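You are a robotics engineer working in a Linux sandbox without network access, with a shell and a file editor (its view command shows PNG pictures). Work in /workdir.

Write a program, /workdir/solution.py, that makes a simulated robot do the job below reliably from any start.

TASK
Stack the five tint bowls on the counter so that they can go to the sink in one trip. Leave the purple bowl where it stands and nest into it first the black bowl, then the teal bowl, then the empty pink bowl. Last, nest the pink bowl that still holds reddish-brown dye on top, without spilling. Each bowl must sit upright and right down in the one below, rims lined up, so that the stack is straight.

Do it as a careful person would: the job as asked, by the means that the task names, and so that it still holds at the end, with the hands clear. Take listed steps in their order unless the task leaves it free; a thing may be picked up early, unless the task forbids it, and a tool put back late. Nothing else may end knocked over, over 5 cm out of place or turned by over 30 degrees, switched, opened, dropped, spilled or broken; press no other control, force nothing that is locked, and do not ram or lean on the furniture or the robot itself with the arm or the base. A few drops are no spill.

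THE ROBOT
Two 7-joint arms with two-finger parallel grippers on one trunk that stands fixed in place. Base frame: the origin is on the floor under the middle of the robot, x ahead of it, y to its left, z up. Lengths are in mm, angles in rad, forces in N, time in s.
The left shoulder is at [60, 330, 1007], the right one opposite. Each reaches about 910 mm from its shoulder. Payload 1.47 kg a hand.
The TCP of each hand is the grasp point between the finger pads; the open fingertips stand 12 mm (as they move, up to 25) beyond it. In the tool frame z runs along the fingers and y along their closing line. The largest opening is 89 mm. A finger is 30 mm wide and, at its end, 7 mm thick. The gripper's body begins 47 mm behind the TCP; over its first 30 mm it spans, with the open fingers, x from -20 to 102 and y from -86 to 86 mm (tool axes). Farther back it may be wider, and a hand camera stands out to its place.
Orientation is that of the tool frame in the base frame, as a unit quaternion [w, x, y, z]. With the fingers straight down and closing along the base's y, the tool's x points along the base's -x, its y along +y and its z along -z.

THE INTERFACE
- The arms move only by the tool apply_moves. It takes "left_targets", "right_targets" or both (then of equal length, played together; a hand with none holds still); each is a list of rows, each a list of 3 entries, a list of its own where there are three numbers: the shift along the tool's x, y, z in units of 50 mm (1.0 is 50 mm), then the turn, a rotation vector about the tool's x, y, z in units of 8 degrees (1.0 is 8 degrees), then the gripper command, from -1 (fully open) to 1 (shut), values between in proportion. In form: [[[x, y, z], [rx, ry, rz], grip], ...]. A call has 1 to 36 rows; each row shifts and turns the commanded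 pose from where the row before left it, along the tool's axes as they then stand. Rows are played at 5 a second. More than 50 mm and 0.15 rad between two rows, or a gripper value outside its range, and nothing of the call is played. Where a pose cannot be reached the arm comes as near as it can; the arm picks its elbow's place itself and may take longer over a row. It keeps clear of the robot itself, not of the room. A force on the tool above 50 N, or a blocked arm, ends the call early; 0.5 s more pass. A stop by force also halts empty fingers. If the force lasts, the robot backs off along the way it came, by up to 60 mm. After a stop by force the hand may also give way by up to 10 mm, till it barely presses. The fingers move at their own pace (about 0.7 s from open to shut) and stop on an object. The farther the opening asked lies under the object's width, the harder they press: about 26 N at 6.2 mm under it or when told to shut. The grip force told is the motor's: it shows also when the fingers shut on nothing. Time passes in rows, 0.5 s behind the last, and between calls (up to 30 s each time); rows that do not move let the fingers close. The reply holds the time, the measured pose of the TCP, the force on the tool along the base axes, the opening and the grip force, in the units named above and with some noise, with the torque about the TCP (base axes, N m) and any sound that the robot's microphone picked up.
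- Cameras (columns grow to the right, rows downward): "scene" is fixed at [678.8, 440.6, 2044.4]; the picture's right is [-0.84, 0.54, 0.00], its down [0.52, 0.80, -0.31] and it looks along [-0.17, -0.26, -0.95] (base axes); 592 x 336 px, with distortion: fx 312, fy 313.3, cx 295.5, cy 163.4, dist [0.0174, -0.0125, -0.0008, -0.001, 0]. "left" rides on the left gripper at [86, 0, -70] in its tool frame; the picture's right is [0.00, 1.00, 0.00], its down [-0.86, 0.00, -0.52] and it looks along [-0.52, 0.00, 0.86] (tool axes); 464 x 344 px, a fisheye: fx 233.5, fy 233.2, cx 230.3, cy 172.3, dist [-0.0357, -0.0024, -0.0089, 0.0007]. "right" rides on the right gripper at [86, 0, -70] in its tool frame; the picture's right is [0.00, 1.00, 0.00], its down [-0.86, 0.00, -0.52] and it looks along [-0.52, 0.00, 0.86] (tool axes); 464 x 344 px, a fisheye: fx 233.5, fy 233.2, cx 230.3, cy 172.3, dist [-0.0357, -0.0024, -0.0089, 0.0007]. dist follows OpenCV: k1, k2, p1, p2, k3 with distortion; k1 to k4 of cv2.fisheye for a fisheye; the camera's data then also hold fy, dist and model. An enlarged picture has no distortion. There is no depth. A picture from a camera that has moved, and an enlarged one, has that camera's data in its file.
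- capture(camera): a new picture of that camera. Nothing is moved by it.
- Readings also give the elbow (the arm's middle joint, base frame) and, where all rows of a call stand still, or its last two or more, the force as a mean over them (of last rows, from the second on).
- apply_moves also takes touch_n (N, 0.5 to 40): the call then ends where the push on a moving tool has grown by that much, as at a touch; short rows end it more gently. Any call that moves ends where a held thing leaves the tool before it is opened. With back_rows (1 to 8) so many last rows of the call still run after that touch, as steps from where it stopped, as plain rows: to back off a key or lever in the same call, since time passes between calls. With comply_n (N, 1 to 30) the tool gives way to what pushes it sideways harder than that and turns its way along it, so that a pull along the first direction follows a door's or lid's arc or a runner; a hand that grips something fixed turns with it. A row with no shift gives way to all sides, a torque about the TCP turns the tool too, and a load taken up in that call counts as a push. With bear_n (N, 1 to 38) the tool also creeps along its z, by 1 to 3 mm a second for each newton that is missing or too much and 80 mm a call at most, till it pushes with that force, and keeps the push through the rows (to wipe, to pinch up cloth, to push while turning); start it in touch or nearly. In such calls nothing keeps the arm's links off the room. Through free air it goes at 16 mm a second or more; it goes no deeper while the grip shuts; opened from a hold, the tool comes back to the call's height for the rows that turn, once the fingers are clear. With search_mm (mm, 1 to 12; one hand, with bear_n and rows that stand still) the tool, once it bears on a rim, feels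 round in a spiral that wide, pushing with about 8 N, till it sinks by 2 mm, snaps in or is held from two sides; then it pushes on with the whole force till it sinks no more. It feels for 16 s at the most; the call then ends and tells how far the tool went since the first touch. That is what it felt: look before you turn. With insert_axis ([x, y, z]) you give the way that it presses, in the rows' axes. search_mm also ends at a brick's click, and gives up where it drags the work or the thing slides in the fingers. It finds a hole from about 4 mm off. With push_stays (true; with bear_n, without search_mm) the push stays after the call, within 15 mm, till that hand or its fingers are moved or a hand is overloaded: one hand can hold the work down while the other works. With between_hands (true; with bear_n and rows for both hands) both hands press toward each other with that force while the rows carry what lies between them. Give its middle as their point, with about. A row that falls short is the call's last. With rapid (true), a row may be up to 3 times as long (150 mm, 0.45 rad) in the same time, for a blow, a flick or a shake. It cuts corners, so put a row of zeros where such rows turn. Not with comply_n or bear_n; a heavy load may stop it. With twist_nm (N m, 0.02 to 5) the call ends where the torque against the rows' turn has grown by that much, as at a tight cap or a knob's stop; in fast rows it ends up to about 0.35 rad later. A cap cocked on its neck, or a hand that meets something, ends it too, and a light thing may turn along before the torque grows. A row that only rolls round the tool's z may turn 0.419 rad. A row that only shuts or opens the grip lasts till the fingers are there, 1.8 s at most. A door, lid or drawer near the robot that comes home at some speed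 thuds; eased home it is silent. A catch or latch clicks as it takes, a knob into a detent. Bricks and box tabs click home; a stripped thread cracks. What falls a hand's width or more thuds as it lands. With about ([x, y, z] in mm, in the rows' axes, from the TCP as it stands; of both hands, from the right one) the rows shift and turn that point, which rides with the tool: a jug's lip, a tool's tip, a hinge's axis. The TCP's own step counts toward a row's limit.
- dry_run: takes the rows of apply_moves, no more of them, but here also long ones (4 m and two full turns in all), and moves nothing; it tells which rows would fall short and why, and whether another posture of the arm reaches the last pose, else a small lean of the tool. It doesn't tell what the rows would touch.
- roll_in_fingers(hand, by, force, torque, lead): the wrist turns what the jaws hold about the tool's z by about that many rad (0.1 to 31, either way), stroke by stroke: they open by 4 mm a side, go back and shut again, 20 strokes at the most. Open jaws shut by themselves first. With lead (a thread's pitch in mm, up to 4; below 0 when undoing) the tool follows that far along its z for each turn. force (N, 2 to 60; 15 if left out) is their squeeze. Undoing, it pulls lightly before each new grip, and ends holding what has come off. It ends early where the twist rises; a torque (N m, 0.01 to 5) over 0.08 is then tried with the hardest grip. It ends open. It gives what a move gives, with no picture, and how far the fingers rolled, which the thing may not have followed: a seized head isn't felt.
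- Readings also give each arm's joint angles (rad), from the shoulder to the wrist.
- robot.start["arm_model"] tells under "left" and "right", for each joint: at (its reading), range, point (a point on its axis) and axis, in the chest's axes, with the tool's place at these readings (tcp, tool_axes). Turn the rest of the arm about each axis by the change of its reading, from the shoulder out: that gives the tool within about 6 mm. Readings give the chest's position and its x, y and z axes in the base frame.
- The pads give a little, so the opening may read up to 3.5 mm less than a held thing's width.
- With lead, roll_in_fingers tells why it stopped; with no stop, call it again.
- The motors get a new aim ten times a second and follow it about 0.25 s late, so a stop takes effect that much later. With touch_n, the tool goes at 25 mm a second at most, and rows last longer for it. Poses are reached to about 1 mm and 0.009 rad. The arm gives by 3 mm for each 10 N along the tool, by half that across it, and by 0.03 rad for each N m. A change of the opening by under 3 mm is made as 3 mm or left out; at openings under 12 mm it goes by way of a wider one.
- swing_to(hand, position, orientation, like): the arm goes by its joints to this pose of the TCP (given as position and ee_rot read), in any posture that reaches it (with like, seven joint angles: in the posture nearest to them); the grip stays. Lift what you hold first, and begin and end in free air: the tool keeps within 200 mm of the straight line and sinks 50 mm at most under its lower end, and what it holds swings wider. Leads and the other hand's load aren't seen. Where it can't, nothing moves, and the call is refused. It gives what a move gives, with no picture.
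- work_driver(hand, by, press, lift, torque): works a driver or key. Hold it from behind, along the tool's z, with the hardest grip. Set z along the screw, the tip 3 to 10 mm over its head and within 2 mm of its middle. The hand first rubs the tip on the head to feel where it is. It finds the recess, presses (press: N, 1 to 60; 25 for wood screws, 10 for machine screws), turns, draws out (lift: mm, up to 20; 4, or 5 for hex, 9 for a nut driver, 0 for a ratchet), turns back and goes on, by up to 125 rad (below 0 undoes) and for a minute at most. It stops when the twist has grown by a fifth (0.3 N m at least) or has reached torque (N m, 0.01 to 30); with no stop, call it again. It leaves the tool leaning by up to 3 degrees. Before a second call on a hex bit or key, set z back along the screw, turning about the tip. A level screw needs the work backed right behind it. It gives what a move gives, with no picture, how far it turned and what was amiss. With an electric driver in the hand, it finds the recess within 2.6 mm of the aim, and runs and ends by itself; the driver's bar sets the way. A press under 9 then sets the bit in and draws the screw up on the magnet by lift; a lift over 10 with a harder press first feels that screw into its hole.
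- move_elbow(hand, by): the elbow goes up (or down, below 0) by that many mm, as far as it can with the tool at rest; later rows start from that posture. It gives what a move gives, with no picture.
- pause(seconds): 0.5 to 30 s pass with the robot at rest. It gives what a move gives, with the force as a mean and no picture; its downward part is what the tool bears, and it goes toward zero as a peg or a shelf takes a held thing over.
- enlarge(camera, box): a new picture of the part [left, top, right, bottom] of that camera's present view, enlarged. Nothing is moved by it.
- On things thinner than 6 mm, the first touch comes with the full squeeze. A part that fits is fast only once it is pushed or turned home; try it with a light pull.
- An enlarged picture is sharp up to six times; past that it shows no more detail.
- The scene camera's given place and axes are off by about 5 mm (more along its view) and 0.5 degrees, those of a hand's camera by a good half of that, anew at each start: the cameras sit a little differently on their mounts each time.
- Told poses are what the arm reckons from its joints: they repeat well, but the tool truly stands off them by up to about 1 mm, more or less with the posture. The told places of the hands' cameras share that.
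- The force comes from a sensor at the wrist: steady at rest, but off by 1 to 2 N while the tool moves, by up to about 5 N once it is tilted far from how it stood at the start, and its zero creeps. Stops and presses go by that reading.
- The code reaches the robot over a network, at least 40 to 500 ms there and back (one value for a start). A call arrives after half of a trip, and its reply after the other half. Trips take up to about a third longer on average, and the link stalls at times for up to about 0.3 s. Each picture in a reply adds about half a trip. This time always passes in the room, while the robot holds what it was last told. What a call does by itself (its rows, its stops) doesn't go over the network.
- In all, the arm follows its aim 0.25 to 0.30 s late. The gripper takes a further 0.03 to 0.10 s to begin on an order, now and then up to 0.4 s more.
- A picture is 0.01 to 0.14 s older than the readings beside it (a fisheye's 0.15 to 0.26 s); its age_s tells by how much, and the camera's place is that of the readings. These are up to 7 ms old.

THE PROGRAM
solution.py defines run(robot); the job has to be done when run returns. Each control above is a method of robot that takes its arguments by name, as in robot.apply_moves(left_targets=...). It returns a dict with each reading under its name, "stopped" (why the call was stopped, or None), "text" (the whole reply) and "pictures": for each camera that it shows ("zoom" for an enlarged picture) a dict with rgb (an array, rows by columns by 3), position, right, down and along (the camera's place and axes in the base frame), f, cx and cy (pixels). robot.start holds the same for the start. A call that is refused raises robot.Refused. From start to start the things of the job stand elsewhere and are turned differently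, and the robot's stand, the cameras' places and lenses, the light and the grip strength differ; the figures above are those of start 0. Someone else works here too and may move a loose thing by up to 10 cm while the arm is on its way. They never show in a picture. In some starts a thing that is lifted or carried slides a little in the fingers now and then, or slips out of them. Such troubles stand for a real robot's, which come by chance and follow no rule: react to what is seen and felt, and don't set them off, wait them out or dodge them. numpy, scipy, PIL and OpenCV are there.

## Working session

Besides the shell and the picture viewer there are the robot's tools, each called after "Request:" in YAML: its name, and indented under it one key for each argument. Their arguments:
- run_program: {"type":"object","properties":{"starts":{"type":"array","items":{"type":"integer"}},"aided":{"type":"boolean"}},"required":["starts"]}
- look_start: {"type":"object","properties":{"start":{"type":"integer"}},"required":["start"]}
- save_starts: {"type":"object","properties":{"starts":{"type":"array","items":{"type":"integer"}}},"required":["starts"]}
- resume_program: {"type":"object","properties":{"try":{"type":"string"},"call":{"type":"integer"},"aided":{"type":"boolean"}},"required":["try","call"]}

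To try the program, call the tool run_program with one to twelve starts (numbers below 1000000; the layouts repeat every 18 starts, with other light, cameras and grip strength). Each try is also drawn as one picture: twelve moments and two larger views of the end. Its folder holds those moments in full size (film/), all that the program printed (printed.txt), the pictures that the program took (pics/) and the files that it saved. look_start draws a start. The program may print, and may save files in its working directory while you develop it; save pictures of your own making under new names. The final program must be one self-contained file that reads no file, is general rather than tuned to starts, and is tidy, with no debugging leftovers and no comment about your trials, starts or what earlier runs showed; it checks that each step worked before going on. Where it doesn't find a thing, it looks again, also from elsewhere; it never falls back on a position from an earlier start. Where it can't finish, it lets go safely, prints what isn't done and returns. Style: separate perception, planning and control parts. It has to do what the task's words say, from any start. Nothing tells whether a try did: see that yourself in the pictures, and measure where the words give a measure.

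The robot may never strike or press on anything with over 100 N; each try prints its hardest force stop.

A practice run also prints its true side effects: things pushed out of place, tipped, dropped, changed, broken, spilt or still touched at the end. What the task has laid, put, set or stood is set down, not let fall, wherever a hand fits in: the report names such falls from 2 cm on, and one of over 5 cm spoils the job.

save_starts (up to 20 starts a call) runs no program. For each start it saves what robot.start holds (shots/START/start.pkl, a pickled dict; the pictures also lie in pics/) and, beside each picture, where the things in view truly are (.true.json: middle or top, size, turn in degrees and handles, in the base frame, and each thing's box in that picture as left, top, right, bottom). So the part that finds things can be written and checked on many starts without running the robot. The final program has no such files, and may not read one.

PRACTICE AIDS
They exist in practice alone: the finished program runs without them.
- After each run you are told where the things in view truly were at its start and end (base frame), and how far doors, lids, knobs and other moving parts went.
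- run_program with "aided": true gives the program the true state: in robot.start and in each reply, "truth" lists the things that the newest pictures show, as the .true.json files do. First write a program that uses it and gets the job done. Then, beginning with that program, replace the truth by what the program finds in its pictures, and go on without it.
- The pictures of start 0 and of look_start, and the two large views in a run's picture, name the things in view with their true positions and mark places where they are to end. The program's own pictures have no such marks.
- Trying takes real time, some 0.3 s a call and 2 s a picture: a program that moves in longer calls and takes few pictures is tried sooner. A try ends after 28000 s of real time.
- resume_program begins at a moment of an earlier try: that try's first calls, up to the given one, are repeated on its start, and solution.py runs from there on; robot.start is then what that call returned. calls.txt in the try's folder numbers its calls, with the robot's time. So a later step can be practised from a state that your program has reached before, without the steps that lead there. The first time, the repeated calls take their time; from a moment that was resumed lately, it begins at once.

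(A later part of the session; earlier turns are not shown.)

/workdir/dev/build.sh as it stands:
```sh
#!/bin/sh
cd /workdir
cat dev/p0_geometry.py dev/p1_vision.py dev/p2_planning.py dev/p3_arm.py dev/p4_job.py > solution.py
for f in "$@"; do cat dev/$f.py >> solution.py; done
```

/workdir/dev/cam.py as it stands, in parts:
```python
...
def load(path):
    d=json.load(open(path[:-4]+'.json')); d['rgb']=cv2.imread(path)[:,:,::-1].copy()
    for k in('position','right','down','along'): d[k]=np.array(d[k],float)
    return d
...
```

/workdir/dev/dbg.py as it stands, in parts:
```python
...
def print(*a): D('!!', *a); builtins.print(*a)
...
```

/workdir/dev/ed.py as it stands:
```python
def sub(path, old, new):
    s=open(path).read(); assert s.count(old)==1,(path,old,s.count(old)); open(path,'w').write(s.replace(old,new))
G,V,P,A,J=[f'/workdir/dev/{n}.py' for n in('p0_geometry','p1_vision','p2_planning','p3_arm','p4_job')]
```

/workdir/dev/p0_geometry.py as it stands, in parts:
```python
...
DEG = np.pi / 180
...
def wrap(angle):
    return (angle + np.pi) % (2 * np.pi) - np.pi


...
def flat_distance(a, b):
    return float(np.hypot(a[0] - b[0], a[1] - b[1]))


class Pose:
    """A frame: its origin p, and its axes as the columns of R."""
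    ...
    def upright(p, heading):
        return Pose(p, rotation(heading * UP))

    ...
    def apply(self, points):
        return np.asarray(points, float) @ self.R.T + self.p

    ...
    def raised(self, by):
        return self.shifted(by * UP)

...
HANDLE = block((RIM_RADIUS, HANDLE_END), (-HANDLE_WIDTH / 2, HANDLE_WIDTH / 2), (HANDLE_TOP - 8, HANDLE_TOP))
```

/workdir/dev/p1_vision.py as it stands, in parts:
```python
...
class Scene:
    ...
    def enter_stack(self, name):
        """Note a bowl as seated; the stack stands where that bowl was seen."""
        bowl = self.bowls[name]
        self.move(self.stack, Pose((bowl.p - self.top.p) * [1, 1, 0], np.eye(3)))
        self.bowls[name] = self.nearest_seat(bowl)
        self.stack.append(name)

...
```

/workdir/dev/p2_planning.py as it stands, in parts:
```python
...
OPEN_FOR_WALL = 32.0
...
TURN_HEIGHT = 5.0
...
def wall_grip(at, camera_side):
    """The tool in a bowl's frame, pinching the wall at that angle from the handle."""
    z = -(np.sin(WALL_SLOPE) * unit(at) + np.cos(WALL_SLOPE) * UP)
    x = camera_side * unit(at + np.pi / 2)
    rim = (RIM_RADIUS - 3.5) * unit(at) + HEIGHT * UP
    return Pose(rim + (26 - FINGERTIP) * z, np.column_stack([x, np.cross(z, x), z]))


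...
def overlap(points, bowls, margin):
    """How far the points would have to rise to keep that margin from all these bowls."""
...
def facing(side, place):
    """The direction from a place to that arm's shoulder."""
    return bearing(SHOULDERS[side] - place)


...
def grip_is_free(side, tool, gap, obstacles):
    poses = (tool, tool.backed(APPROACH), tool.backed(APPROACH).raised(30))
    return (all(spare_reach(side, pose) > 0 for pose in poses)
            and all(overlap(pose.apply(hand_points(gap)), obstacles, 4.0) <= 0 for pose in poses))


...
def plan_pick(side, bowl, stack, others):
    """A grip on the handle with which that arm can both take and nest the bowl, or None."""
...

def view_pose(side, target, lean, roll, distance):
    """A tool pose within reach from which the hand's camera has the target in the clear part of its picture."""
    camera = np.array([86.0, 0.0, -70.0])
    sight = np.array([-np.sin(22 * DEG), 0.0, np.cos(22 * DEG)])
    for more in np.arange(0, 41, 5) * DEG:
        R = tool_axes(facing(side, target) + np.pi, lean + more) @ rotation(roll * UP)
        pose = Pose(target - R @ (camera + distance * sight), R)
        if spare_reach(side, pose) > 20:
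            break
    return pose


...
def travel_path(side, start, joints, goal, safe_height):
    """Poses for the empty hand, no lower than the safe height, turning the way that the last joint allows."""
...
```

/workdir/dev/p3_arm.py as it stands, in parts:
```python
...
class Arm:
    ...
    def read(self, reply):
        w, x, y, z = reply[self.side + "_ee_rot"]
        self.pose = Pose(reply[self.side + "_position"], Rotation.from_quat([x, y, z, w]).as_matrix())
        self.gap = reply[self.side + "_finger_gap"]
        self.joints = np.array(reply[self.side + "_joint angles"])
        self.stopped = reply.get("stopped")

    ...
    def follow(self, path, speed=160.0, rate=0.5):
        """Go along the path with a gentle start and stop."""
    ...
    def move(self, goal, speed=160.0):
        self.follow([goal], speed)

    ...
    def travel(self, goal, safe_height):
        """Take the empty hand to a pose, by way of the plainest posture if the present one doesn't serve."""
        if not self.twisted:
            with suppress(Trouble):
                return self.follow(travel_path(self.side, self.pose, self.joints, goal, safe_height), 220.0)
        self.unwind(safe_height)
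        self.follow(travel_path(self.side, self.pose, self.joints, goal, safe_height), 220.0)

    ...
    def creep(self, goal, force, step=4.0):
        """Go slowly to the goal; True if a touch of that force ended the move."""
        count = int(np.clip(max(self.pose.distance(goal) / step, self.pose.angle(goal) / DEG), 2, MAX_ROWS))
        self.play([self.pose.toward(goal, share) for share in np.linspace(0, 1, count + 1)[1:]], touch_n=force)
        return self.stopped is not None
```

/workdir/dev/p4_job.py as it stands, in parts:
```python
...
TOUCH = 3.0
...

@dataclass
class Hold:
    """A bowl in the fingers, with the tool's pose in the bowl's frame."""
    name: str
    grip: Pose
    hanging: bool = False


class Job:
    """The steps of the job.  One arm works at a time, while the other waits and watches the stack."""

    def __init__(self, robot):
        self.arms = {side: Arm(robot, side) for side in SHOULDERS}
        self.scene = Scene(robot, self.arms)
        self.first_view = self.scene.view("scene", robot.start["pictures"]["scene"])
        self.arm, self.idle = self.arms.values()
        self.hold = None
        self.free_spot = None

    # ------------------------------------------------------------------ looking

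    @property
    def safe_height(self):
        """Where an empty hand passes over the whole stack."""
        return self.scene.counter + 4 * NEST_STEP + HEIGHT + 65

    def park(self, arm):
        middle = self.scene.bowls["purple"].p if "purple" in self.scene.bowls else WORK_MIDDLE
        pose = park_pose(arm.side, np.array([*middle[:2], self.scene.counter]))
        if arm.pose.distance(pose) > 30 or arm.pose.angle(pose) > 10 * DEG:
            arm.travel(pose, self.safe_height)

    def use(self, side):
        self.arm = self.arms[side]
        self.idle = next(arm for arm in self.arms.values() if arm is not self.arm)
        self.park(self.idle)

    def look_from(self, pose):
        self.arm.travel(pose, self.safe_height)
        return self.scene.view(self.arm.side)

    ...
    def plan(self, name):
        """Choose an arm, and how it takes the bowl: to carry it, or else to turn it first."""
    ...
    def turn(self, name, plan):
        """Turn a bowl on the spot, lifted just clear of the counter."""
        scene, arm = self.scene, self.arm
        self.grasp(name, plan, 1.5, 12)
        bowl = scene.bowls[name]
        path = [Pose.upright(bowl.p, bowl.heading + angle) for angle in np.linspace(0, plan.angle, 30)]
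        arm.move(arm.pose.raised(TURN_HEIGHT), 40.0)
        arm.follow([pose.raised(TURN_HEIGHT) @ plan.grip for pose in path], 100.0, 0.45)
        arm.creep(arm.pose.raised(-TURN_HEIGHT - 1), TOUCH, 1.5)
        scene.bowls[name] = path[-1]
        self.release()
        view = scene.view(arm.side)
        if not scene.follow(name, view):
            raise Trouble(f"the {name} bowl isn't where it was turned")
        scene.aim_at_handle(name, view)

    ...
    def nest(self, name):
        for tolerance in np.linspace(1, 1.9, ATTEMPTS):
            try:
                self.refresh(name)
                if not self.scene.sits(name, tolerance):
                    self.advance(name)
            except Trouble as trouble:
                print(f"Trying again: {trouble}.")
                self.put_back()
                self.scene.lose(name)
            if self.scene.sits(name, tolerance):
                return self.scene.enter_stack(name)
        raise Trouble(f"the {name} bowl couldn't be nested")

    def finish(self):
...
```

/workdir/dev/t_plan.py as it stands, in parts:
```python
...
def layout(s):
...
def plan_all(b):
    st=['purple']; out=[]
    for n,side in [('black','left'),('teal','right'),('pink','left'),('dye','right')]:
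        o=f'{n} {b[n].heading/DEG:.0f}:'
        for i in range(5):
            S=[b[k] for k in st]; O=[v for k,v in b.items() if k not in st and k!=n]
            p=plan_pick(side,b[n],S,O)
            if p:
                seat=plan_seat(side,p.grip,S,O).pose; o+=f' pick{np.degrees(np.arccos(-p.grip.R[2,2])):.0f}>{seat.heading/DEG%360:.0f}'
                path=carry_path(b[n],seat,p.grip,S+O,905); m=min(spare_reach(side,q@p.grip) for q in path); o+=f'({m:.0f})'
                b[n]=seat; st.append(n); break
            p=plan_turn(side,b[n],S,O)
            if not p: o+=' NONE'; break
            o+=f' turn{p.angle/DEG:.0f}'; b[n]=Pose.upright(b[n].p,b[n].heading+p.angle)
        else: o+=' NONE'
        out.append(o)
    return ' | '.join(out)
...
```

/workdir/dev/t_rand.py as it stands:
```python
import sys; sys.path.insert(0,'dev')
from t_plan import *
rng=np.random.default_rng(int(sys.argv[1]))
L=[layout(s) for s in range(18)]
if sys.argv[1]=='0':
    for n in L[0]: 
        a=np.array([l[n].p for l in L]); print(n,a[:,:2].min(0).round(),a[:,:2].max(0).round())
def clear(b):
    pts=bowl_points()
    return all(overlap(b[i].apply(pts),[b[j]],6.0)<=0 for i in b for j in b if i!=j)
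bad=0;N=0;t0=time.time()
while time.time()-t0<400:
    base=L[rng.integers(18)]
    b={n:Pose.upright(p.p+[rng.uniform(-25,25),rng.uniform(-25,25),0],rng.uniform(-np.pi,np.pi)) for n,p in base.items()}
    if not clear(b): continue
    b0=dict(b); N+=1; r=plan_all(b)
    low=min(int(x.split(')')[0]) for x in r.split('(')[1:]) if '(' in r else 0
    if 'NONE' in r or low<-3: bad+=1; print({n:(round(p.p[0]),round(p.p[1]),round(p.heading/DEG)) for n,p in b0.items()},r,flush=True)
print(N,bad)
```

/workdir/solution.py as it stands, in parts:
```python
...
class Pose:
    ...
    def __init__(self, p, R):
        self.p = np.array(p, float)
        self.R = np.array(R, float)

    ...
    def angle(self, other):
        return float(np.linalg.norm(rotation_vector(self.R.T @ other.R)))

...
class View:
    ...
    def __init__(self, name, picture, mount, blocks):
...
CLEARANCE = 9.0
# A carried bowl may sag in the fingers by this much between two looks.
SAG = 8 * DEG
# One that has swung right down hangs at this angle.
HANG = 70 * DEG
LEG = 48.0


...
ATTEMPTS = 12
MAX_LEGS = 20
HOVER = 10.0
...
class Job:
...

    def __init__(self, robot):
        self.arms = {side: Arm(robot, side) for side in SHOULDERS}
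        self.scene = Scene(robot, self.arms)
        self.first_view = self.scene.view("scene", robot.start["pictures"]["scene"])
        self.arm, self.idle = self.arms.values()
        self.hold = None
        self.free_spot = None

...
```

```bash
cd /workdir && python3 dev/t_plan.py | head -18 | sed 's/ [0-9.]*$//' > /tmp/before; cd dev && python3 - <<'E'
from ed import *
s=open(P).read(); a=s.index('@dataclass\nclass Turn'); b=s.index('def view_pose')
s=s[:a]+'''@dataclass
class Turn:
    grip: Pose
    gap: float
    angle: float
    height: float
    cost: float


def plan_turn(side, bowl, stack, others):
    """A pinch of the wall and a turn on the spot that bring the handle toward the robot, or None.

    Angles are counted in steps from where the handle is now.  A turn is kept low
    unless the handle has to pass over another bowl.
    """
    step = 10 * DEG
    obstacles = stack + others
    front = round(wrap(facing(side, bowl.p) - bowl.heading) / step)

    def turned(count):
        return Pose.upright(bowl.p, bowl.heading + count * step)

    @cache
    def handle_rise(count):
        return max(0, overlap(turned(count).apply(HANDLE), obstacles, 1.0))

    def rise(start, end):
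        return max(map(handle_rise, range(min(start, end) + 1, max(start, end))), default=0)

    @cache
    def hand_clear(at, camera):
        tool = bowl @ wall_grip(at * step, camera)
        return abs(at - front) <= 9 and grip_is_free(side, tool, OPEN_FOR_WALL, obstacles)

    @cache
    def cost_of_rest(count):
        pick = plan_pick(side, turned(count), stack, others)
        to_front = min(6 * abs(end - count) + 250 * (rise(count, end) > 0) for end in (front - 36, front, front + 36))
        return 200 + to_front if pick is None else pick.cost + 6 * abs(wrap((front - count) * step)) / step

    turns = []
    for first, camera, way in product(range(front - 9, front + 10), (-1, 1), (-1, 1)):
        if abs(wrap(first * step)) < 34 * DEG or not hand_clear(first, camera):
            continue
        count = way
        while hand_clear(first + count, camera):
            if handle_rise(count) == 0:
                height = rise(0, count)
                swing = max(abs(first - front), abs(first + count - front))
                cost = cost_of_rest(count) + 3 * swing + abs(count) + 240 * (height > 0)
                grip = wall_grip(first * step, camera)
                turns.append(Turn(grip, OPEN_FOR_WALL, count * step, TURN_HEIGHT + height, cost))
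            count += way
    return min(turns, key=lambda turn: turn.cost, default=None)


'''+s[b:]
open(P,'w').write(s)
sub(J,'''        arm.move(arm.pose.raised(TURN_HEIGHT), 40.0)
        arm.follow([pose.raised(TURN_HEIGHT) @ plan.grip for pose in path], 100.0, 0.45)
        arm.creep(arm.pose.raised(-TURN_HEIGHT - 1), TOUCH, 1.5)''','''        arm.move(arm.pose.raised(plan.height), 40.0)
        arm.follow([pose.raised(plan.height) @ plan.grip for pose in path], 100.0, 0.45)
        arm.creep(arm.pose.raised(-plan.height - 1), TOUCH, 1.5)''')
sub(J,'"""Turn a bowl on the spot, lifted just clear of the counter."""','"""Turn a bowl on the spot, lifted no more than it must be."""')
sub(J,'''                return self.scene.enter_stack(name)
''','''                self.scene.enter_stack(name)
                return
''')
sub(A,'''                return self.follow(travel_path(self.side, self.pose, self.joints, goal, safe_height), 220.0)
''','''                self.follow(travel_path(self.side, self.pose, self.joints, goal, safe_height), 220.0)
                return
''')
sub('/workdir/dev/t_plan.py',"o+=f' turn{p.angle/DEG:.0f}';","o+=f' turn{p.angle/DEG:.0f}'+(f'^{p.height:.0f}' if p.height>5 else '');")
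E
cd .. && sh dev/build.sh && python3 dev/t_plan.py | head -18 | sed 's/ [0-9.]*$//' > /tmp/after; diff /tmp/before /tmp/after; sed -i "s/if 'NONE' in r or low<-3/if 'NONE' in r or '^' in r or low<-3/; s/<400/<300/" dev/t_rand.py; (python3 dev/t_rand.py 0 > /tmp/r0 & python3 dev/t_rand.py 1 > /tmp/r1; wait); cat /tmp/r0 /tmp/r1 | sed 's/.*}//' | cut -c1-200 | head -40; tail -qn1 /tmp/r0 /tmp/r1
```

```text
1c1
< 0 black 0: turn150 pick45>144(247) | teal 14: turn-150 pick45>252(91) | pink 82: turn120 pick45>108(113) | dye 92: pick45>216(117) [193, 205]
---
> 0 black 0: turn-150 pick45>144(247) | teal 14: turn-150 pick45>252(91) | pink 82: turn120 pick45>108(113) | dye 92: pick45>216(117) [193, 205]
14,15c14,15
< 13 black 0: turn150 pick45>144(203) | teal -3: turn-150 pick45>216(114) | pink 45: turn140 pick45>108(67) | dye -148: pick45>252(35) [155, 169]
< 14 black -11: turn150 pick45>126(145) | teal -167: pick45>234(119) | pink -81: pick45>126(92) | dye -162: pick45>234(109) [178, 95]
---
> 13 black 0: turn-150 pick45>144(203) | teal -3: turn-150 pick45>216(114) | pink 45: turn140 pick45>108(67) | dye -148: pick45>252(35) [155, 169]
> 14 black -11: turn-150 pick45>126(145) | teal -167: pick45>234(119) | pink -81: pick45>126(92) | dye -162: pick45>234(109) [178, 95]
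black [585. 164.] [773. 311.]
purple [611. -27.] [802. 131.]
teal [ 557. -234.] [765. -56.]
pink [573. 370.] [737. 540.]
dye [ 590. -486.] [ 773. -304.]
 black 52: turn120^17 pick45>117(72) | teal 115: turn80 pick45>225(100) | pink -168: pick45>153(145) | dye -174: pick45>225(90)
 black -164: pick45>135(148) | teal -45: turn-120^17 pick45>207(145) | pink 123: pick45>135(138) | dye -3: turn-130 pick45>243(69)
 black -2: turn140 pick45>124(140) | teal -53: turn-110^14 pick45>232(149) | pink 155: pick45>124(130) | dye 114: pick45>232(117)
 black 18: turn140 pick45>139(170) | teal -38: turn-130^14 pick45>247(98) | pink -137: pick45>139(160) | dye 121: pick45>211(150)
 black 80: turn100^14 pick45>137(187) | teal -24: turn-130 pick45>245(61) | pink -98: pick45>137(116) | dye 59: turn120 pick45>209(95)
 black -61: turn-130^17 pick45>132(183) | teal 52: turn-120 turn-90 pick45>240(109) | pink -116: pick45>132(172) | dye -61: turn-120 pick45>240(98)
 black -145: pick45>120(102) | teal -55: turn-100^17 pick45>228(120) | pink -143: pick45>156(160) | dye 160: pick45>228(110)
 black 42: turn130^17 pick45>153(218) | teal 169: pick45>225(181) | pink 0: turn-150 pick45>117(135) | dye -89: pick34>225(38)
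 black 169: pick45>113(76) | teal 27: turn130^14 pick45>221(127) | pink 7: turn-150 pick45>149(159) | dye 151: pick45>221(117)
 black 66: turn110 pick45>121(153) | teal 67: turn110^31 pick45>229(135) | pink 161: pick45>157(223) | dye -151: pick45>229(124)
 black -163: pick45>132(179) | teal 55: turn140^14 pick45>240(146) | pink 73: turn110 pick45>132(168) | dye -95: turn-90 pick45>240(135)
 black 72: turn110^14 pick45>145(258) | teal 90: turn110 pick45>253(87) | pink -63: turn-100 pick45>109(122) | dye 28: turn150 pick45>217(139)
 black -83: turn-100 pick45>110(81) | teal -31: turn-130^14 pick45>218(149) | pink 146: pick45>146(171) | dye 87: turn90 pick45>254(43)
 black -103: pick34>133(36) | teal -63: turn-100^14 pick45>241(134) | pink -83: turn-90 pick45>133(157) | dye 90: pick45>205(32)
 black -51: turn-130^17 pick45>122(157) | teal 131: pick45>230(104) | pink -18: turn-140 pick45>158(232) | dye 45: turn130 pick45>230(105)
 black -103: turn-80 pick45>122(62) | teal 68: turn100^14 pick45>194(74) | pink 87: turn110 pick45>158(125) | dye 178: pick45>230(49)
 black 58: turn110 pick45>144(213) | teal 77: turn120^14 pick45>252(87) | pink 48: turn130 pick45>108(96) | dye 150: pick45>216(161)
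 black 23: turn140^14 pick45>108(113) | teal 22: turn140 pick45>252(102) | pink -70: turn-110 pick45>144(201) | dye -142: pick45>216(181)
 black -41: turn-120^17 pick45>146(189) | teal -67: turn-90 pick45>218(119) | pink 74: turn120 pick45>110(64) | dye -29: turn-150 pick45>218(109)
1086 19
 black -97: pick34>135(38) | teal 8: turn-150^14 pick45>243(126) | pink 159: pick45>135(167) | dye 93: pick45>207(72)
 black -114: pick45>108(48) | teal 55: turn140^14 pick45>216(179) | pink -137: pick45>144(177) | dye -97: turn-100 pick45>252(75)
 black 37: turn130 pick45>143(198) | teal 29: turn100^31 turn70 pick45>251(88) | pink 153: pick45>107(79) | dye 96: turn80 pick45>215(161)
 black 178: pick45>111(81) | teal -55: turn-110^17 pick45>219(145) | pink -32: turn-130 pick45>147(165) | dye 171: pick45>219(134)
 black -51: turn-130^17 pick45>114(118) | teal 56: turn120 pick45>222(130) | pink -167: pick45>150(211) | dye -122: pick45>222(120)
 black -140: pick45>127(116) | teal -47: turn-120^17 pick45>235(85) | pink -70: pick34>127(40) | dye 38: turn130 pick45>235(76)
 black 46: turn130 pick45>134(178) | teal -69: turn-100^17 pick45>242(113) | pink -111: pick45>134(167) | dye -75: turn-100 pick45>242(103)
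 black 1: turn150 pick45>135(184) | teal -33: turn-130^17 pick45>243(103) | pink -114: pick45>135(173) | dye -169: pick45>243(93)
 black 26: turn140 pick45>153(207) | teal -59: turn-110^14 pick45>225(198) | pink -170: pick45>117(135) | dye 103: pick45>261(65)
 black 40: turn130^14 pick45>128(172) | teal -71: turn-100 pick45>236(157) | pink -115: pick45>128(133) | dye -157: pick45>236(145)
 black 42: turn120^17 pick45>143(208) | teal 23: turn140 pick45>251(111) | pink -119: pick45>107(97) | dye 86: pick25>215(31)
 black 171: pick45>124(90) | teal -21: turn-130^17 pick45>232(75) | pink 160: pick45>124(81) | dye 61: turn120 pick45>232(66)
 black -141: pick45>121(105) | teal -30: turn-120^17 pick45>229(118) | pink 15: turn-150 pick45>157(159) | dye 40: turn140 pick45>229(108)
 black -40: turn-130^17 pick45>135(161) | teal -39: turn-120 pick45>243(62) | pink 127: pick45>135(110) | dye 103: pick45>207(50)
 black 18: turn120^14 pick45>162(224) | teal -93: pick45>234(65) | pink -82: turn-90 pick45>126(176) | dye -1: turn150 pick45>234(168)
1086 19
1098 16
```

```bash
cd /workdir && sed -i 's/overlap(turned(count).apply(HANDLE), obstacles, 1.0))/overlap(turned(count).apply(HANDLE), obstacles, 6.0))/' dev/p2_planning.py && sh dev/build.sh && python3 dev/t_plan.py | head -18 | sed 's/ [0-9.]*$//' > /tmp/after; cat /tmp/after;  sed -i "s/ or '^' in r//; s/<300/<200/" dev/t_rand.py; (python3 dev/t_rand.py 2 > /tmp/r0 & python3 dev/t_rand.py 3 > /tmp/r1; wait); cat /tmp/r0 /tmp/r1 | cut -c1-320 | head -20; python3 - <<'E'
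import sys; sys.path.insert(0,'dev')
from t_plan import *
for s in (0,13,14):
    b=layout(s); B=b['black']; print(s,flat_distance(B.p,b['purple'].p),[ (n,round(flat_distance(B.p,v.p))) for n,v in b.items()])
E
```

```text
0 black 0: turn-150 pick45>144(247) | teal 14: turn-150 pick45>252(91) | pink 82: turn120 pick45>108(113) | dye 92: pick45>216(117) [193, 205]
1 black -86: turn-100 pick45>144(226) | teal -136: pick45>252(102) | pink -44: turn-120 pick45>108(108) | dye -88: pick25>216(36) [169, 174]
2 black 0: turn150 pick45>144(198) | teal -10: turn-140 pick45>252(74) | pink 139: pick45>108(80) | dye -107: pick45>216(68) [157, 141]
3 black 99: pick45>128(123) | teal -23: turn-150 pick45>236(164) | pink -72: pick45>128(75) | dye -34: turn-150 pick45>236(152) [160, 205]
4 black -2: turn150 pick45>144(161) | teal 0: turn130 pick45>216(80) | pink -46: turn-120 pick45>144(151) | dye 166: pick45>216(115) [160, 109]
5 black 36: turn140 pick45>108(79) | teal 165: pick45>252(70) | pink 77: turn120 pick45>144(170) | dye -25: turn-150 pick45>216(152) [196, 112]
6 black -94: turn-90 pick45>146(139) | teal -175: pick45>218(91) | pink 99: turn90 pick45>146(130) | dye -163: pick45>218(81) [77, 63]
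7 black 0: turn150 pick45>108(95) | teal 0: turn-150 pick45>252(90) | pink 174: pick45>144(180) | dye -161: pick45>216(174) [156, 158]
8 black 0: turn130 pick45>144(150) | teal 70: turn130 pick45>216(97) | pink -45: turn-120 pick45>144(140) | dye -156: pick45>216(87) [112, 134]
9 black -1: turn-150 pick45>108(76) | teal -74: turn-90 pick45>252(73) | pink -70: turn-100 pick45>144(163) | dye 85: turn80 pick45>216(160) [141, 129]
10 black 77: pick34>144(41) | teal -111: pick45>252(111) | pink 0: turn-140 pick45>108(117) | dye 95: pick45>216(141) [195, 153]
11 black 0: turn150 pick45>108(107) | teal 104: pick45>252(29) | pink 90: turn90 pick45>144(191) | dye -42: turn-150 pick45>216(185) [166, 147]
12 black 6: turn130 pick45>144(198) | teal -73: turn-90 pick45>216(133) | pink 125: pick45>108(70) | dye -36: turn-140 pick45>252(45) [118, 84]
13 black 0: turn-150 pick45>144(203) | teal -3: turn-150 pick45>216(114) | pink 45: turn140 pick45>108(67) | dye -148: pick45>252(35) [155, 169]
14 black -11: turn-150 pick45>126(145) | teal -167: pick45>234(119) | pink -81: pick45>126(92) | dye -162: pick45>234(109) [178, 95]
15 black 19: turn150 pick45>137(285) | teal 0: turn-150 pick45>245(209) | pink 66: turn130 pick45>101(157) | dye -90: pick45>245(79) [205, 205]
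16 black 164: pick45>108(178) | teal -1: turn-150 pick45>252(172) | pink -101: pick45>144(185) | dye -118: pick45>216(167) [186, 205]
17 black 16: turn150 pick45>127(177) | teal 10: turn-150 pick45>235(165) | pink 101: pick45>127(58) | dye -180: pick45>235(153) [176, 173]
809 0
822 0
0 189.57913914774483 [('black', 0), ('purple', 190), ('teal', 416), ('pink', 221), ('dye', 664)]
13 189.57913914774483 [('black', 0), ('purple', 190), ('teal', 377), ('pink', 229), ('dye', 641)]
14 220.13217217396996 [('black', 0), ('purple', 220), ('teal', 393), ('pink', 263), ('dye', 574)]
```

```bash
cd /workdir && cat > dev/fault.py <<'E'

_plan = Job.plan
def plan(self, name):
    p = _plan(self, name)
    if isinstance(p, Turn) and name != 'black': p.height += 26; D('FAULT lifted turn')
    return p
Job.plan = plan
E
sh dev/build.sh dbg fault
```

```text
(no output)
```

Request:
run_program:
  starts: [48,49,50,54]
  aided: true

```text
start 48: the program ran to its end; ended at 457 s after 245 calls; force stops 0; side effects: none; picture: runs/019_start48/film.png
truly, at the start (base frame, mm): black tint bowl middle [742.0, 264.0, 936.0], turned 6.0 degrees; purple tint bowl top [740.0, 92.0, 909.0], turned 0.0 degrees; teal tint bowl middle [727.0, -97.0, 936.0], turned -73.0 degrees; black bowl top [724.0, 262.0, 909.0], turned 6.0 degrees; pink tint bowl middle [656.0, 527.0, 936.0], turned 125.0 degrees; teal bowl top [721.0, -79.0, 909.0], turned -73.0 degrees; pink tint bowl middle [683.0, -315.0, 936.0], turned -36.0 degrees; pink tint bowl top [667.0, 512.0, 909.0], turned 125.0 degrees
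truly, at the end (base frame, mm): black tint bowl middle [728.0, 130.0, 950.0], turned 137.0 degrees; teal tint bowl middle [733.0, 100.0, 963.0], turned -114.0 degrees; black bowl top [741.0, 118.0, 923.0], turned 137.0 degrees; pink tint bowl middle [727.0, 129.0, 978.0], turned 138.0 degrees; teal bowl top [741.0, 117.0, 937.0], turned -114.0 degrees; pink tint bowl middle [725.0, 108.0, 992.0], turned -150.0 degrees; pink tint bowl top [741.0, 117.0, 951.0], turned 138.0 degrees; second purple clip jaw middle [850.0, 412.0, 917.0], turned to -0.0 degrees (shut 0.0, open 28.0); purple sectioning clip middle [849.0, 410.0, 910.0], turned -110.0 degrees; foil drawer middle [738.0, -163.0, 770.0], slid to 0.0 (shut 0.0, open 352.0); measuring beaker middle [880.0, 560.0, 955.0], turned -90.0 degrees; black tint brush middle [869.0, -283.0, 908.0], turned -86.0 degrees
truly, parts that move: foil drawer slides from 0 (shut) to 352 (open) mm: 0 at the start, 0 to 0 on the way, 0 at the end; second purple clip jaw turns from 0 (shut) to 28 (open) degrees: -0 at the start, -0 to -0 on the way, -0 at the end; first purple clip jaw turns from 0 (shut) to 28 (open) degrees: -0 at the start, -0 to -0 on the way, -0 at the end; tint drawer slides from 0 (shut) to 352 (open) mm: 0 at the start, 0 to 0 on the way, 0 at the end; color mixer start button slides from 0 (shut) to 3 (open) mm: -0 at the start, -0 to -0 on the way, -0 at the end; color scale tare button slides from 0 (shut) to 2 (open) mm: -0 at the start, -0 to -0 on the way, -0 at the end; top roller drawer slides from 0 (shut) to 352 (open) mm: 0 at the start, 0 to 0 on the way, 0 at the end; top perm drawer slides from 0 (shut) to 352 (open) mm: 0 at the start, 0 to 0 on the way, 0 at the end
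Trying again: the teal bowl has swung down in the fingers.
The five bowls are stacked.

start 49: the program ran to its end; ended at 419 s after 216 calls; force stops 0; side effects: none; picture: runs/019_start49/film.png
truly, at the start (base frame, mm): black tint bowl middle [699.0, 311.0, 936.0], turned 0.0 degrees; purple tint bowl top [740.0, 131.0, 909.0], turned 0.0 degrees; teal tint bowl middle [615.0, -57.0, 936.0], turned -3.0 degrees; black bowl top [680.0, 311.0, 909.0], turned 0.0 degrees; pink tint bowl middle [679.0, 553.0, 936.0], turned 45.0 degrees; teal bowl top [597.0, -56.0, 909.0], turned -3.0 degrees; pink tint bowl middle [710.0, -338.0, 936.0], turned -148.0 degrees; pink tint bowl top [666.0, 540.0, 909.0], turned 45.0 degrees
truly, at the end (base frame, mm): black tint bowl middle [725.0, 142.0, 950.0], turned 143.0 degrees; teal tint bowl middle [733.0, 113.0, 963.0], turned -110.0 degrees; black bowl top [740.0, 131.0, 923.0], turned 143.0 degrees; pink tint bowl middle [734.0, 148.0, 978.0], turned 107.0 degrees; teal bowl top [740.0, 131.0, 937.0], turned -110.0 degrees; pink tint bowl middle [724.0, 120.0, 992.0], turned -145.0 degrees; pink tint bowl top [740.0, 131.0, 951.0], turned 107.0 degrees; second purple clip jaw middle [850.0, 450.0, 917.0], turned to -0.0 degrees (shut 0.0, open 28.0); purple sectioning clip middle [849.0, 448.0, 910.0], turned -110.0 degrees; foil drawer middle [738.0, -163.0, 770.0], slid to 0.0 (shut 0.0, open 352.0); measuring beaker middle [880.0, 560.0, 955.0], turned -90.0 degrees; black tint brush middle [869.0, -244.0, 908.0], turned -86.0 degrees
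truly, parts that move: foil drawer slides from 0 (shut) to 352 (open) mm: 0 at the start, 0 to 0 on the way, 0 at the end; first purple clip jaw turns from 0 (shut) to 28 (open) degrees: -0 at the start, -0 to -0 on the way, -0 at the end; second purple clip jaw turns from 0 (shut) to 28 (open) degrees: -0 at the start, -0 to -0 on the way, -0 at the end; tint drawer slides from 0 (shut) to 352 (open) mm: 0 at the start, 0 to 0 on the way, 0 at the end; color mixer start button slides from 0 (shut) to 3 (open) mm: -0 at the start, -0 to -0 on the way, -0 at the end; color scale tare button slides from 0 (shut) to 2 (open) mm: -0 at the start, -0 to -0 on the way, -0 at the end; top roller drawer slides from 0 (shut) to 352 (open) mm: 0 at the start, 0 to 0 on the way, 0 at the end; color mixer whisk turns from 0 (shut) to 360 (open) degrees: -0 at the start, -0 to -0 on the way, -0 at the end
The five bowls are stacked.

start 50: the program ran to its end; ended at 345 s after 184 calls; force stops 0; side effects: none; picture: runs/019_start50/film.png
truly, at the start (base frame, mm): black tint bowl middle [664.0, 245.0, 936.0], turned -11.0 degrees; purple tint bowl top [743.0, 51.0, 909.0], turned -162.0 degrees; teal tint bowl middle [709.0, -140.0, 936.0], turned -167.0 degrees; black bowl top [646.0, 249.0, 909.0], turned -11.0 degrees; pink tint bowl middle [617.0, 491.0, 936.0], turned -81.0 degrees; teal bowl top [727.0, -136.0, 909.0], turned -167.0 degrees; pink tint bowl middle [698.0, -327.0, 936.0], turned -162.0 degrees; pink tint bowl top [614.0, 509.0, 909.0], turned -81.0 degrees
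truly, at the end (base frame, mm): black tint bowl middle [733.0, 62.0, 949.0], turned 125.0 degrees; teal tint bowl middle [732.0, 32.0, 963.0], turned -127.0 degrees; black bowl top [745.0, 48.0, 923.0], turned 125.0 degrees; pink tint bowl middle [732.0, 61.0, 978.0], turned 125.0 degrees; teal bowl top [744.0, 48.0, 937.0], turned -127.0 degrees; pink tint bowl middle [731.0, 31.0, 992.0], turned -127.0 degrees; pink tint bowl top [744.0, 47.0, 951.0], turned 125.0 degrees; second purple clip jaw middle [850.0, 382.0, 917.0], turned to -0.0 degrees (shut 0.0, open 28.0); purple sectioning clip middle [849.0, 380.0, 910.0], turned -110.0 degrees; tint drawer middle [738.0, 312.0, 770.0], slid to 0.0 (shut 0.0, open 352.0); black tint brush middle [869.0, -312.0, 908.0], turned -86.0 degrees; foil drawer middle [738.0, -113.0, 770.0], slid to 0.0 (shut 0.0, open 352.0)
truly, parts that move: foil drawer slides from 0 (shut) to 352 (open) mm: 0 at the start, 0 to 0 on the way, 0 at the end; second purple clip jaw turns from 0 (shut) to 28 (open) degrees: -0 at the start, -0 to -0 on the way, -0 at the end; first purple clip jaw turns from 0 (shut) to 28 (open) degrees: -0 at the start, -0 to -0 on the way, -0 at the end; tint drawer slides from 0 (shut) to 352 (open) mm: 0 at the start, 0 to 0 on the way, 0 at the end; color mixer start button slides from 0 (shut) to 3 (open) mm: -0 at the start, -0 to -0 on the way, -0 at the end; color scale tare button slides from 0 (shut) to 2 (open) mm: -0 at the start, -0 to -0 on the way, -0 at the end; top perm drawer slides from 0 (shut) to 352 (open) mm: 0 at the start, 0 to 0 on the way, 0 at the end; top roller drawer slides from 0 (shut) to 352 (open) mm: 0 at the start, 0 to 0 on the way, 0 at the end
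The five bowls are stacked.

start 54: the program ran to its end; ended at 416 s after 223 calls; force stops 0; side effects: none; picture: runs/019_start54/film.png
truly, at the start (base frame, mm): black tint bowl middle [649.0, 304.0, 936.0], turned 0.0 degrees; purple tint bowl top [690.0, 124.0, 909.0], turned 0.0 degrees; teal tint bowl middle [575.0, -101.0, 936.0], turned 14.0 degrees; black bowl top [630.0, 304.0, 909.0], turned 0.0 degrees; pink tint bowl middle [602.0, 541.0, 936.0], turned 82.0 degrees; teal bowl top [557.0, -106.0, 909.0], turned 14.0 degrees; pink tint bowl middle [589.0, -340.0, 936.0], turned 92.0 degrees; pink tint bowl top [599.0, 523.0, 909.0], turned 82.0 degrees
truly, at the end (base frame, mm): black tint bowl middle [676.0, 137.0, 950.0], turned 143.0 degrees; teal tint bowl middle [685.0, 108.0, 964.0], turned -108.0 degrees; black bowl top [690.0, 126.0, 923.0], turned 143.0 degrees; pink tint bowl middle [686.0, 143.0, 978.0], turned 107.0 degrees; teal bowl top [691.0, 125.0, 937.0], turned -108.0 degrees; pink tint bowl middle [685.0, 108.0, 992.0], turned -109.0 degrees; pink tint bowl top [690.0, 126.0, 951.0], turned 107.0 degrees; second purple clip jaw middle [800.0, 443.0, 917.0], turned to -0.0 degrees (shut 0.0, open 28.0); purple sectioning clip middle [799.0, 441.0, 910.0], turned -110.0 degrees; measuring beaker middle [830.0, 560.0, 955.0], turned -90.0 degrees; black tint brush middle [819.0, -251.0, 908.0], turned -86.0 degrees; foil drawer middle [688.0, -163.0, 770.0], slid to 0.0 (shut 0.0, open 352.0); first purple clip jaw middle [830.0, 303.0, 917.0], turned to -0.0 degrees (shut 0.0, open 28.0); purple sectioning clip middle [830.0, 301.0, 910.0], turned -80.0 degrees; top roller drawer middle [686.0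, 687.0, 757.0], slid to 0.0 (shut 0.0, open 352.0); tint drawer middle [688.0, 262.0, 770.0], slid to 0.0 (shut 0.0, open 352.0)
truly, parts that move: foil drawer slides from 0 (shut) to 352 (open) mm: 0 at the start, 0 to 0 on the way, 0 at the end; first purple clip jaw turns from 0 (shut) to 28 (open) degrees: -0 at the start, -0 to -0 on the way, -0 at the end; second purple clip jaw turns from 0 (shut) to 28 (open) degrees: -0 at the start, -0 to -0 on the way, -0 at the end; tint drawer slides from 0 (shut) to 352 (open) mm: 0 at the start, 0 to 0 on the way, 0 at the end; top roller drawer slides from 0 (shut) to 352 (open) mm: 0 at the start, 0 to 0 on the way, 0 at the end; color mixer start button slides from 0 (shut) to 3 (open) mm: -0 at the start, -0 to -0 on the way, -0 at the end; color scale tare button slides from 0 (shut) to 2 (open) mm: -0 at the start, -0 to -0 on the way, -0 at the end; color mixer whisk turns from 0 (shut) to 360 (open) degrees: -0 at the start, -0 to -0 on the way, -0 at the end
The five bowls are stacked.
```

```bash
cd /workdir && python3 - <<'E'
import pickle,glob,numpy as np
for d in sorted(glob.glob('runs/019_start48')):
    L=pickle.load(open(d+'/log.pkl','rb')); last=None; o=[]
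    for i,l in enumerate(L):
        if 'true' in l and 'purple' in l['true']:
            p=l['true']['purple'][0]
            if last is not None and np.linalg.norm(p-last)>1.9: o.append((i,(p-last)[:2].tolist()))
            last=p
    print(d,o)
E
grep -v "      q " runs/019_start48/dbg.txt | grep -B22 -A16 "swung" | cut -c1-140
```

```text
runs/019_start48 [(38, [-5.0, 28.0]), (55, [2.0, -1.0]), (56, [2.0, -1.0])]
   approach teal err [-1.5 -0.  -0.8] 1.0 tilt 0.0/0
   gap 3.1
      pic 30 right t=201.9
   turned teal err [ 0.4  0.3 -0.8] 1.1 tilt 0.0/0
      pic 31 scene t=201.9
      stack seen scene purple err [-1.6  0.4 -0.8] -0.3 tilt 0.0/?
== teal right Pick 0 45
      SWING right [ 0.   0.2 -0.   1.3  0.   1.7 -0. ] 207.1
      pic 32 right t=212.4
   approach teal err [ 0.4  1.3 -0.8] 0.3 tilt 0.0/0
   gap 24.0
      pic 33 right t=219.0
      pic 34 right t=221.1
   hold  teal err [0.1 1.  0.2] 0.2 tilt 0.1/0 lean 44.8 z 8.5
      pic 35 scene t=221.1
      stack seen scene purple err [-1.6  0.4 -0.8] -0.3 tilt 0.0/?
      pic 36 right t=224.2
      stack seen right purple err [-1.6  0.4 -0.8] -0.3 tilt 0.0/?
   hold  teal err [0.8 1.3 0.1] 0.6 tilt 0.2/0 lean 44.8 z 62.4
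      pic 37 left t=224.2
      stack seen left purple err [-1.6  0.4 -0.8] -0.3 tilt 0.0/?
      pic 38 right t=227.1
!! Trying again: the teal bowl has swung down in the fingers.
      stop: stopped in row 2 (right hand): the force on the tool changed [ 628.2 -112.7  972.4] [-1.8  0.7  0.6] 24.0
      pic 39 scene t=244.5
      stack seen scene purple err [ 2.8 -2.5 -0.8] -0.1 tilt 0.0/?
      MOVED? purple scene [-0.6 25.   0. ] 7 purple err [ 2.8 -2.5 -0.8] -0.1 tilt 0.0/?
      pic 40 right t=247.1
      stack seen right purple err [ 2.8 -2.5 -0.8] -0.1 tilt 0.0/?
   in stack False teal err [ 0.2  0.6 -0.8] 0.3 tilt 0.0/0 [ -17.4 -192.2  -13.5] [ 0.   0.  57.3]
== teal right Pick 0 45
      SWING right [-0.   0.2  0.   1.3 -0.   1.7 -0. ] 251.4
      pic 41 right t=255.7
   approach teal err [ 0.6  0.7 -0.8] 0.4 tilt 0.0/0
   gap 24.0
      pic 42 right t=263.6
      pic 43 right t=265.6
   hold  teal err [0.2 1.  0.4] 0.6 tilt 0.0/0 lean 44.9 z 8.6
      pic 44 scene t=265.6
```

```bash
cd /workdir/dev && python3 - <<'E'
from ed import *
sub(P,'''# A carried bowl may sag in the fingers by this much between two looks.
SAG = 8 * DEG
# One that has swung right down hangs at this angle.
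HANG = 70 * DEG
LEG = 48.0
''','''# Over other bowls, a carried one goes no farther than this between two looks.
LEG = 30.0
# It may sag in the fingers by this much meanwhile.
SAG = 8 * DEG
# One that has swung right down hangs at this angle.
HANG = 70 * DEG
''')
sub(J,"MAX_LEGS = 20","MAX_LEGS = 30")
sub(J,'''    def __init__(self, robot):
        self.arms = {side''','''    def __init__(self, robot):
        self.arms = {side''')
E
cd .. && sh dev/build.sh && python3 - <<'E'
import ast,re
src=open('solution.py').read(); t=ast.parse(src)
names=set()
for n in ast.walk(t):
    if isinstance(n,(ast.FunctionDef,ast.ClassDef)): names.add(n.name)
    if isinstance(n,(ast.Import,ast.ImportFrom)): names|={a.asname or a.name for a in n.names}
    if isinstance(n,ast.Name) and isinstance(n.ctx,ast.Store): names.add(n.id)
    if isinstance(n,ast.Attribute) and isinstance(n.ctx,ast.Store): names.add(n.attr)
print([n for n in names if len(re.findall(r'\b'+n+r'\b',src))<2])
print([(i+1,len(l)) for i,l in enumerate(src.split('\n')) if len(l)>120], src.count('\n'))
for f in ast.walk(t):
    if isinstance(f,ast.FunctionDef):
        st={n.id for n in ast.walk(f) if isinstance(n,ast.Name) and isinstance(n.ctx,ast.Store)}|{a.arg for a in f.args.args}
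        ld={n.id for n in ast.walk(f) if isinstance(n,ast.Name) and isinstance(n.ctx,ast.Load)}
        if st-ld-{'_','self'}: print(f.name,st-ld)
E
sed -n '/^class Job/,$p' solution.py | sed -n '175,340p'
```

```text
['__matmul__', 'run']
[] 1418
        slid = grip.angle(hold.grip) > 1.0 * DEG or grip.distance(hold.grip) > 4
        if slid:
            hold.grip = grip
        scene.bowls[hold.name] = self.held_pose()
        scene.update(view, but=hold.name)
        return slid

    def check_stack(self):
        """Look at the stack with whichever camera the carried bowl leaves a clear view."""
        scene = self.scene
        low = is_low(self.held_pose(), scene.counter)
        if not low:
            scene.follow("purple", scene.view(self.idle.side))
        if low or "purple" in scene.unsure:
            scene.update(scene.view("scene"), but=self.hold.name)
        if "purple" in scene.unsure:
            raise Trouble("the stack isn't where it stood")

    def obstacles(self):
        return self.scene.stacked() + self.scene.loose(self.hold.name)

    def path_to(self, goal):
        """The carried bowl's way; above all the bowls if the stack's place is in doubt."""
        scene = self.scene
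        floor = scene.top.p[2] + HEIGHT if "purple" in scene.unsure else scene.counter
        return carry_path(self.held_pose(), goal, self.hold.grip, self.obstacles(), floor + CARRY_HEIGHT)

    def carry_along(self, path):
        self.arm.follow([pose @ self.hold.grip for pose in path], 110.0, 0.4)

    def bring_over_stack(self):
        """Carry the bowl, level, to above its seat, with a look after each leg of the way."""
        scene = self.scene
        for _ in range(MAX_LEGS):
            self.check_hold()
            self.check_stack()
            bowl = self.held_pose()
            seat = plan_seat(self.arm.side, self.hold.grip, scene.stacked(), scene.loose(self.hold.name))
            if seat is None:
                raise Trouble(f"the {self.arm.side} arm can't reach the stack with this grip")
            if flat_distance(bowl.p, seat.pose.p) < 5 and bowl.angle(seat.pose) < 5 * DEG:
                return seat.pose
            self.carry_along(first_leg(self.path_to(seat.pose), scene.counter))
        raise Trouble(f"the {self.hold.name} bowl didn't come to rest over the stack")

    def lower_into(self, seat):
        """Lower the bowl till the stack takes it, level and all the way down."""
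        arm, hold = self.arm, self.hold
        for _ in range(5):
            arm.settle(Pose([*seat.p[:2], max(self.held_pose().p[2], seat.p[2] + HOVER)], seat.R) @ hold.grip)
            if arm.creep(seat.raised(HOVER) @ hold.grip, TOUCH):
                arm.move(arm.pose.raised(HOVER), 60.0)
                self.check_hold()
                self.scene.lose("purple")
                raise Trouble(f"the {hold.name} bowl met the stack too early")
            if self.check_hold():
                continue
            arm.settle(seat.raised(HOVER) @ hold.grip)
            touched = arm.creep(seat.raised(-8) @ hold.grip, TOUCH, 1.5)
            self.check_hold()
            if touched and self.held_pose().p[2] < seat.p[2] + 5 and self.held_pose().tilt < 3 * DEG:
                return
            arm.move(arm.pose.raised(HOVER), 60.0)
        raise Trouble(f"the {hold.name} bowl doesn't go down into the stack")

    def put_back(self):
        """Set down what is held, where it stood on the counter if the arm can, and draw the hand back."""
        arm, hold, spot = self.arm, self.hold, self.free_spot
        if hold and arm.gap > 1.5:
            with suppress(Trouble):
                if hold.hanging:
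                    arm.follow(righting_path(arm.pose, hold.grip, spot, self.obstacles()), 70.0)
                elif flat_distance(self.held_pose().p, spot.p) > 10:
                    self.carry_along(self.path_to(spot))
            with suppress(Trouble):
                arm.creep(arm.pose.raised(self.scene.counter - 4 - self.held_pose().p[2]), TOUCH)
        if hold:
            self.scene.bowls[hold.name] = self.held_pose()
        with suppress(Trouble):
            self.release()

    # ------------------------------------------------------------------ the job

    def refresh(self, name):
        """Make sure of where the next bowl and the stack are."""
        scene = self.scene
        scene.update(scene.view("scene"), but=name if name in scene.unsure else None)
        for other in ("purple", name):
            if other in scene.unsure:
                self.relocate(other)

    def advance(self, name):
        """Take the next step with a bowl: turn it, or put it into the stack and see how it lies."""
        plan = self.plan(name)
        if isinstance(plan, Turn):
            self.turn(name, plan)
            return
        self.pick(name, plan)
        self.lower_into(self.bring_over_stack())
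        self.release()
        if not self.scene.find_in_stack(name, self.scene.view(self.arm.side)):
            raise Trouble(f"the {name} bowl isn't seen in the stack")

    def nest(self, name):
        for tolerance in np.linspace(1, 1.9, ATTEMPTS):
            try:
                self.refresh(name)
                if not self.scene.sits(name, tolerance):
                    self.advance(name)
            except Trouble as trouble:
                print(f"Trying again: {trouble}.")
                self.put_back()
                self.scene.lose(name)
            if self.scene.sits(name, tolerance):
                self.scene.enter_stack(name)
                return
        raise Trouble(f"the {name} bowl couldn't be nested")

    def finish(self):
        """Take both hands clear."""
        for arm in (self.arm, self.idle):
            with suppress(Trouble):
                self.park(arm)


def run(robot):
    job = Job(robot)
    try:
        job.survey()
        for name in list(COLOURS)[1:]:
            job.nest(name)
        print("The five bowls are stacked.")
    except Trouble as trouble:
        left = [name for name in COLOURS if name not in job.scene.stack]
        print(f"Not done: {trouble}. Still to nest: {', '.join(left)}.")
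    job.finish()
```

```bash
cd /workdir && grep -nE "open\(|pickle|truth|dbg" solution.py; md5sum solution.py; cp solution.py dev/final_v1.py
```

```text
28269ac3982aa3013e8f93a271d7984b  solution.py
```

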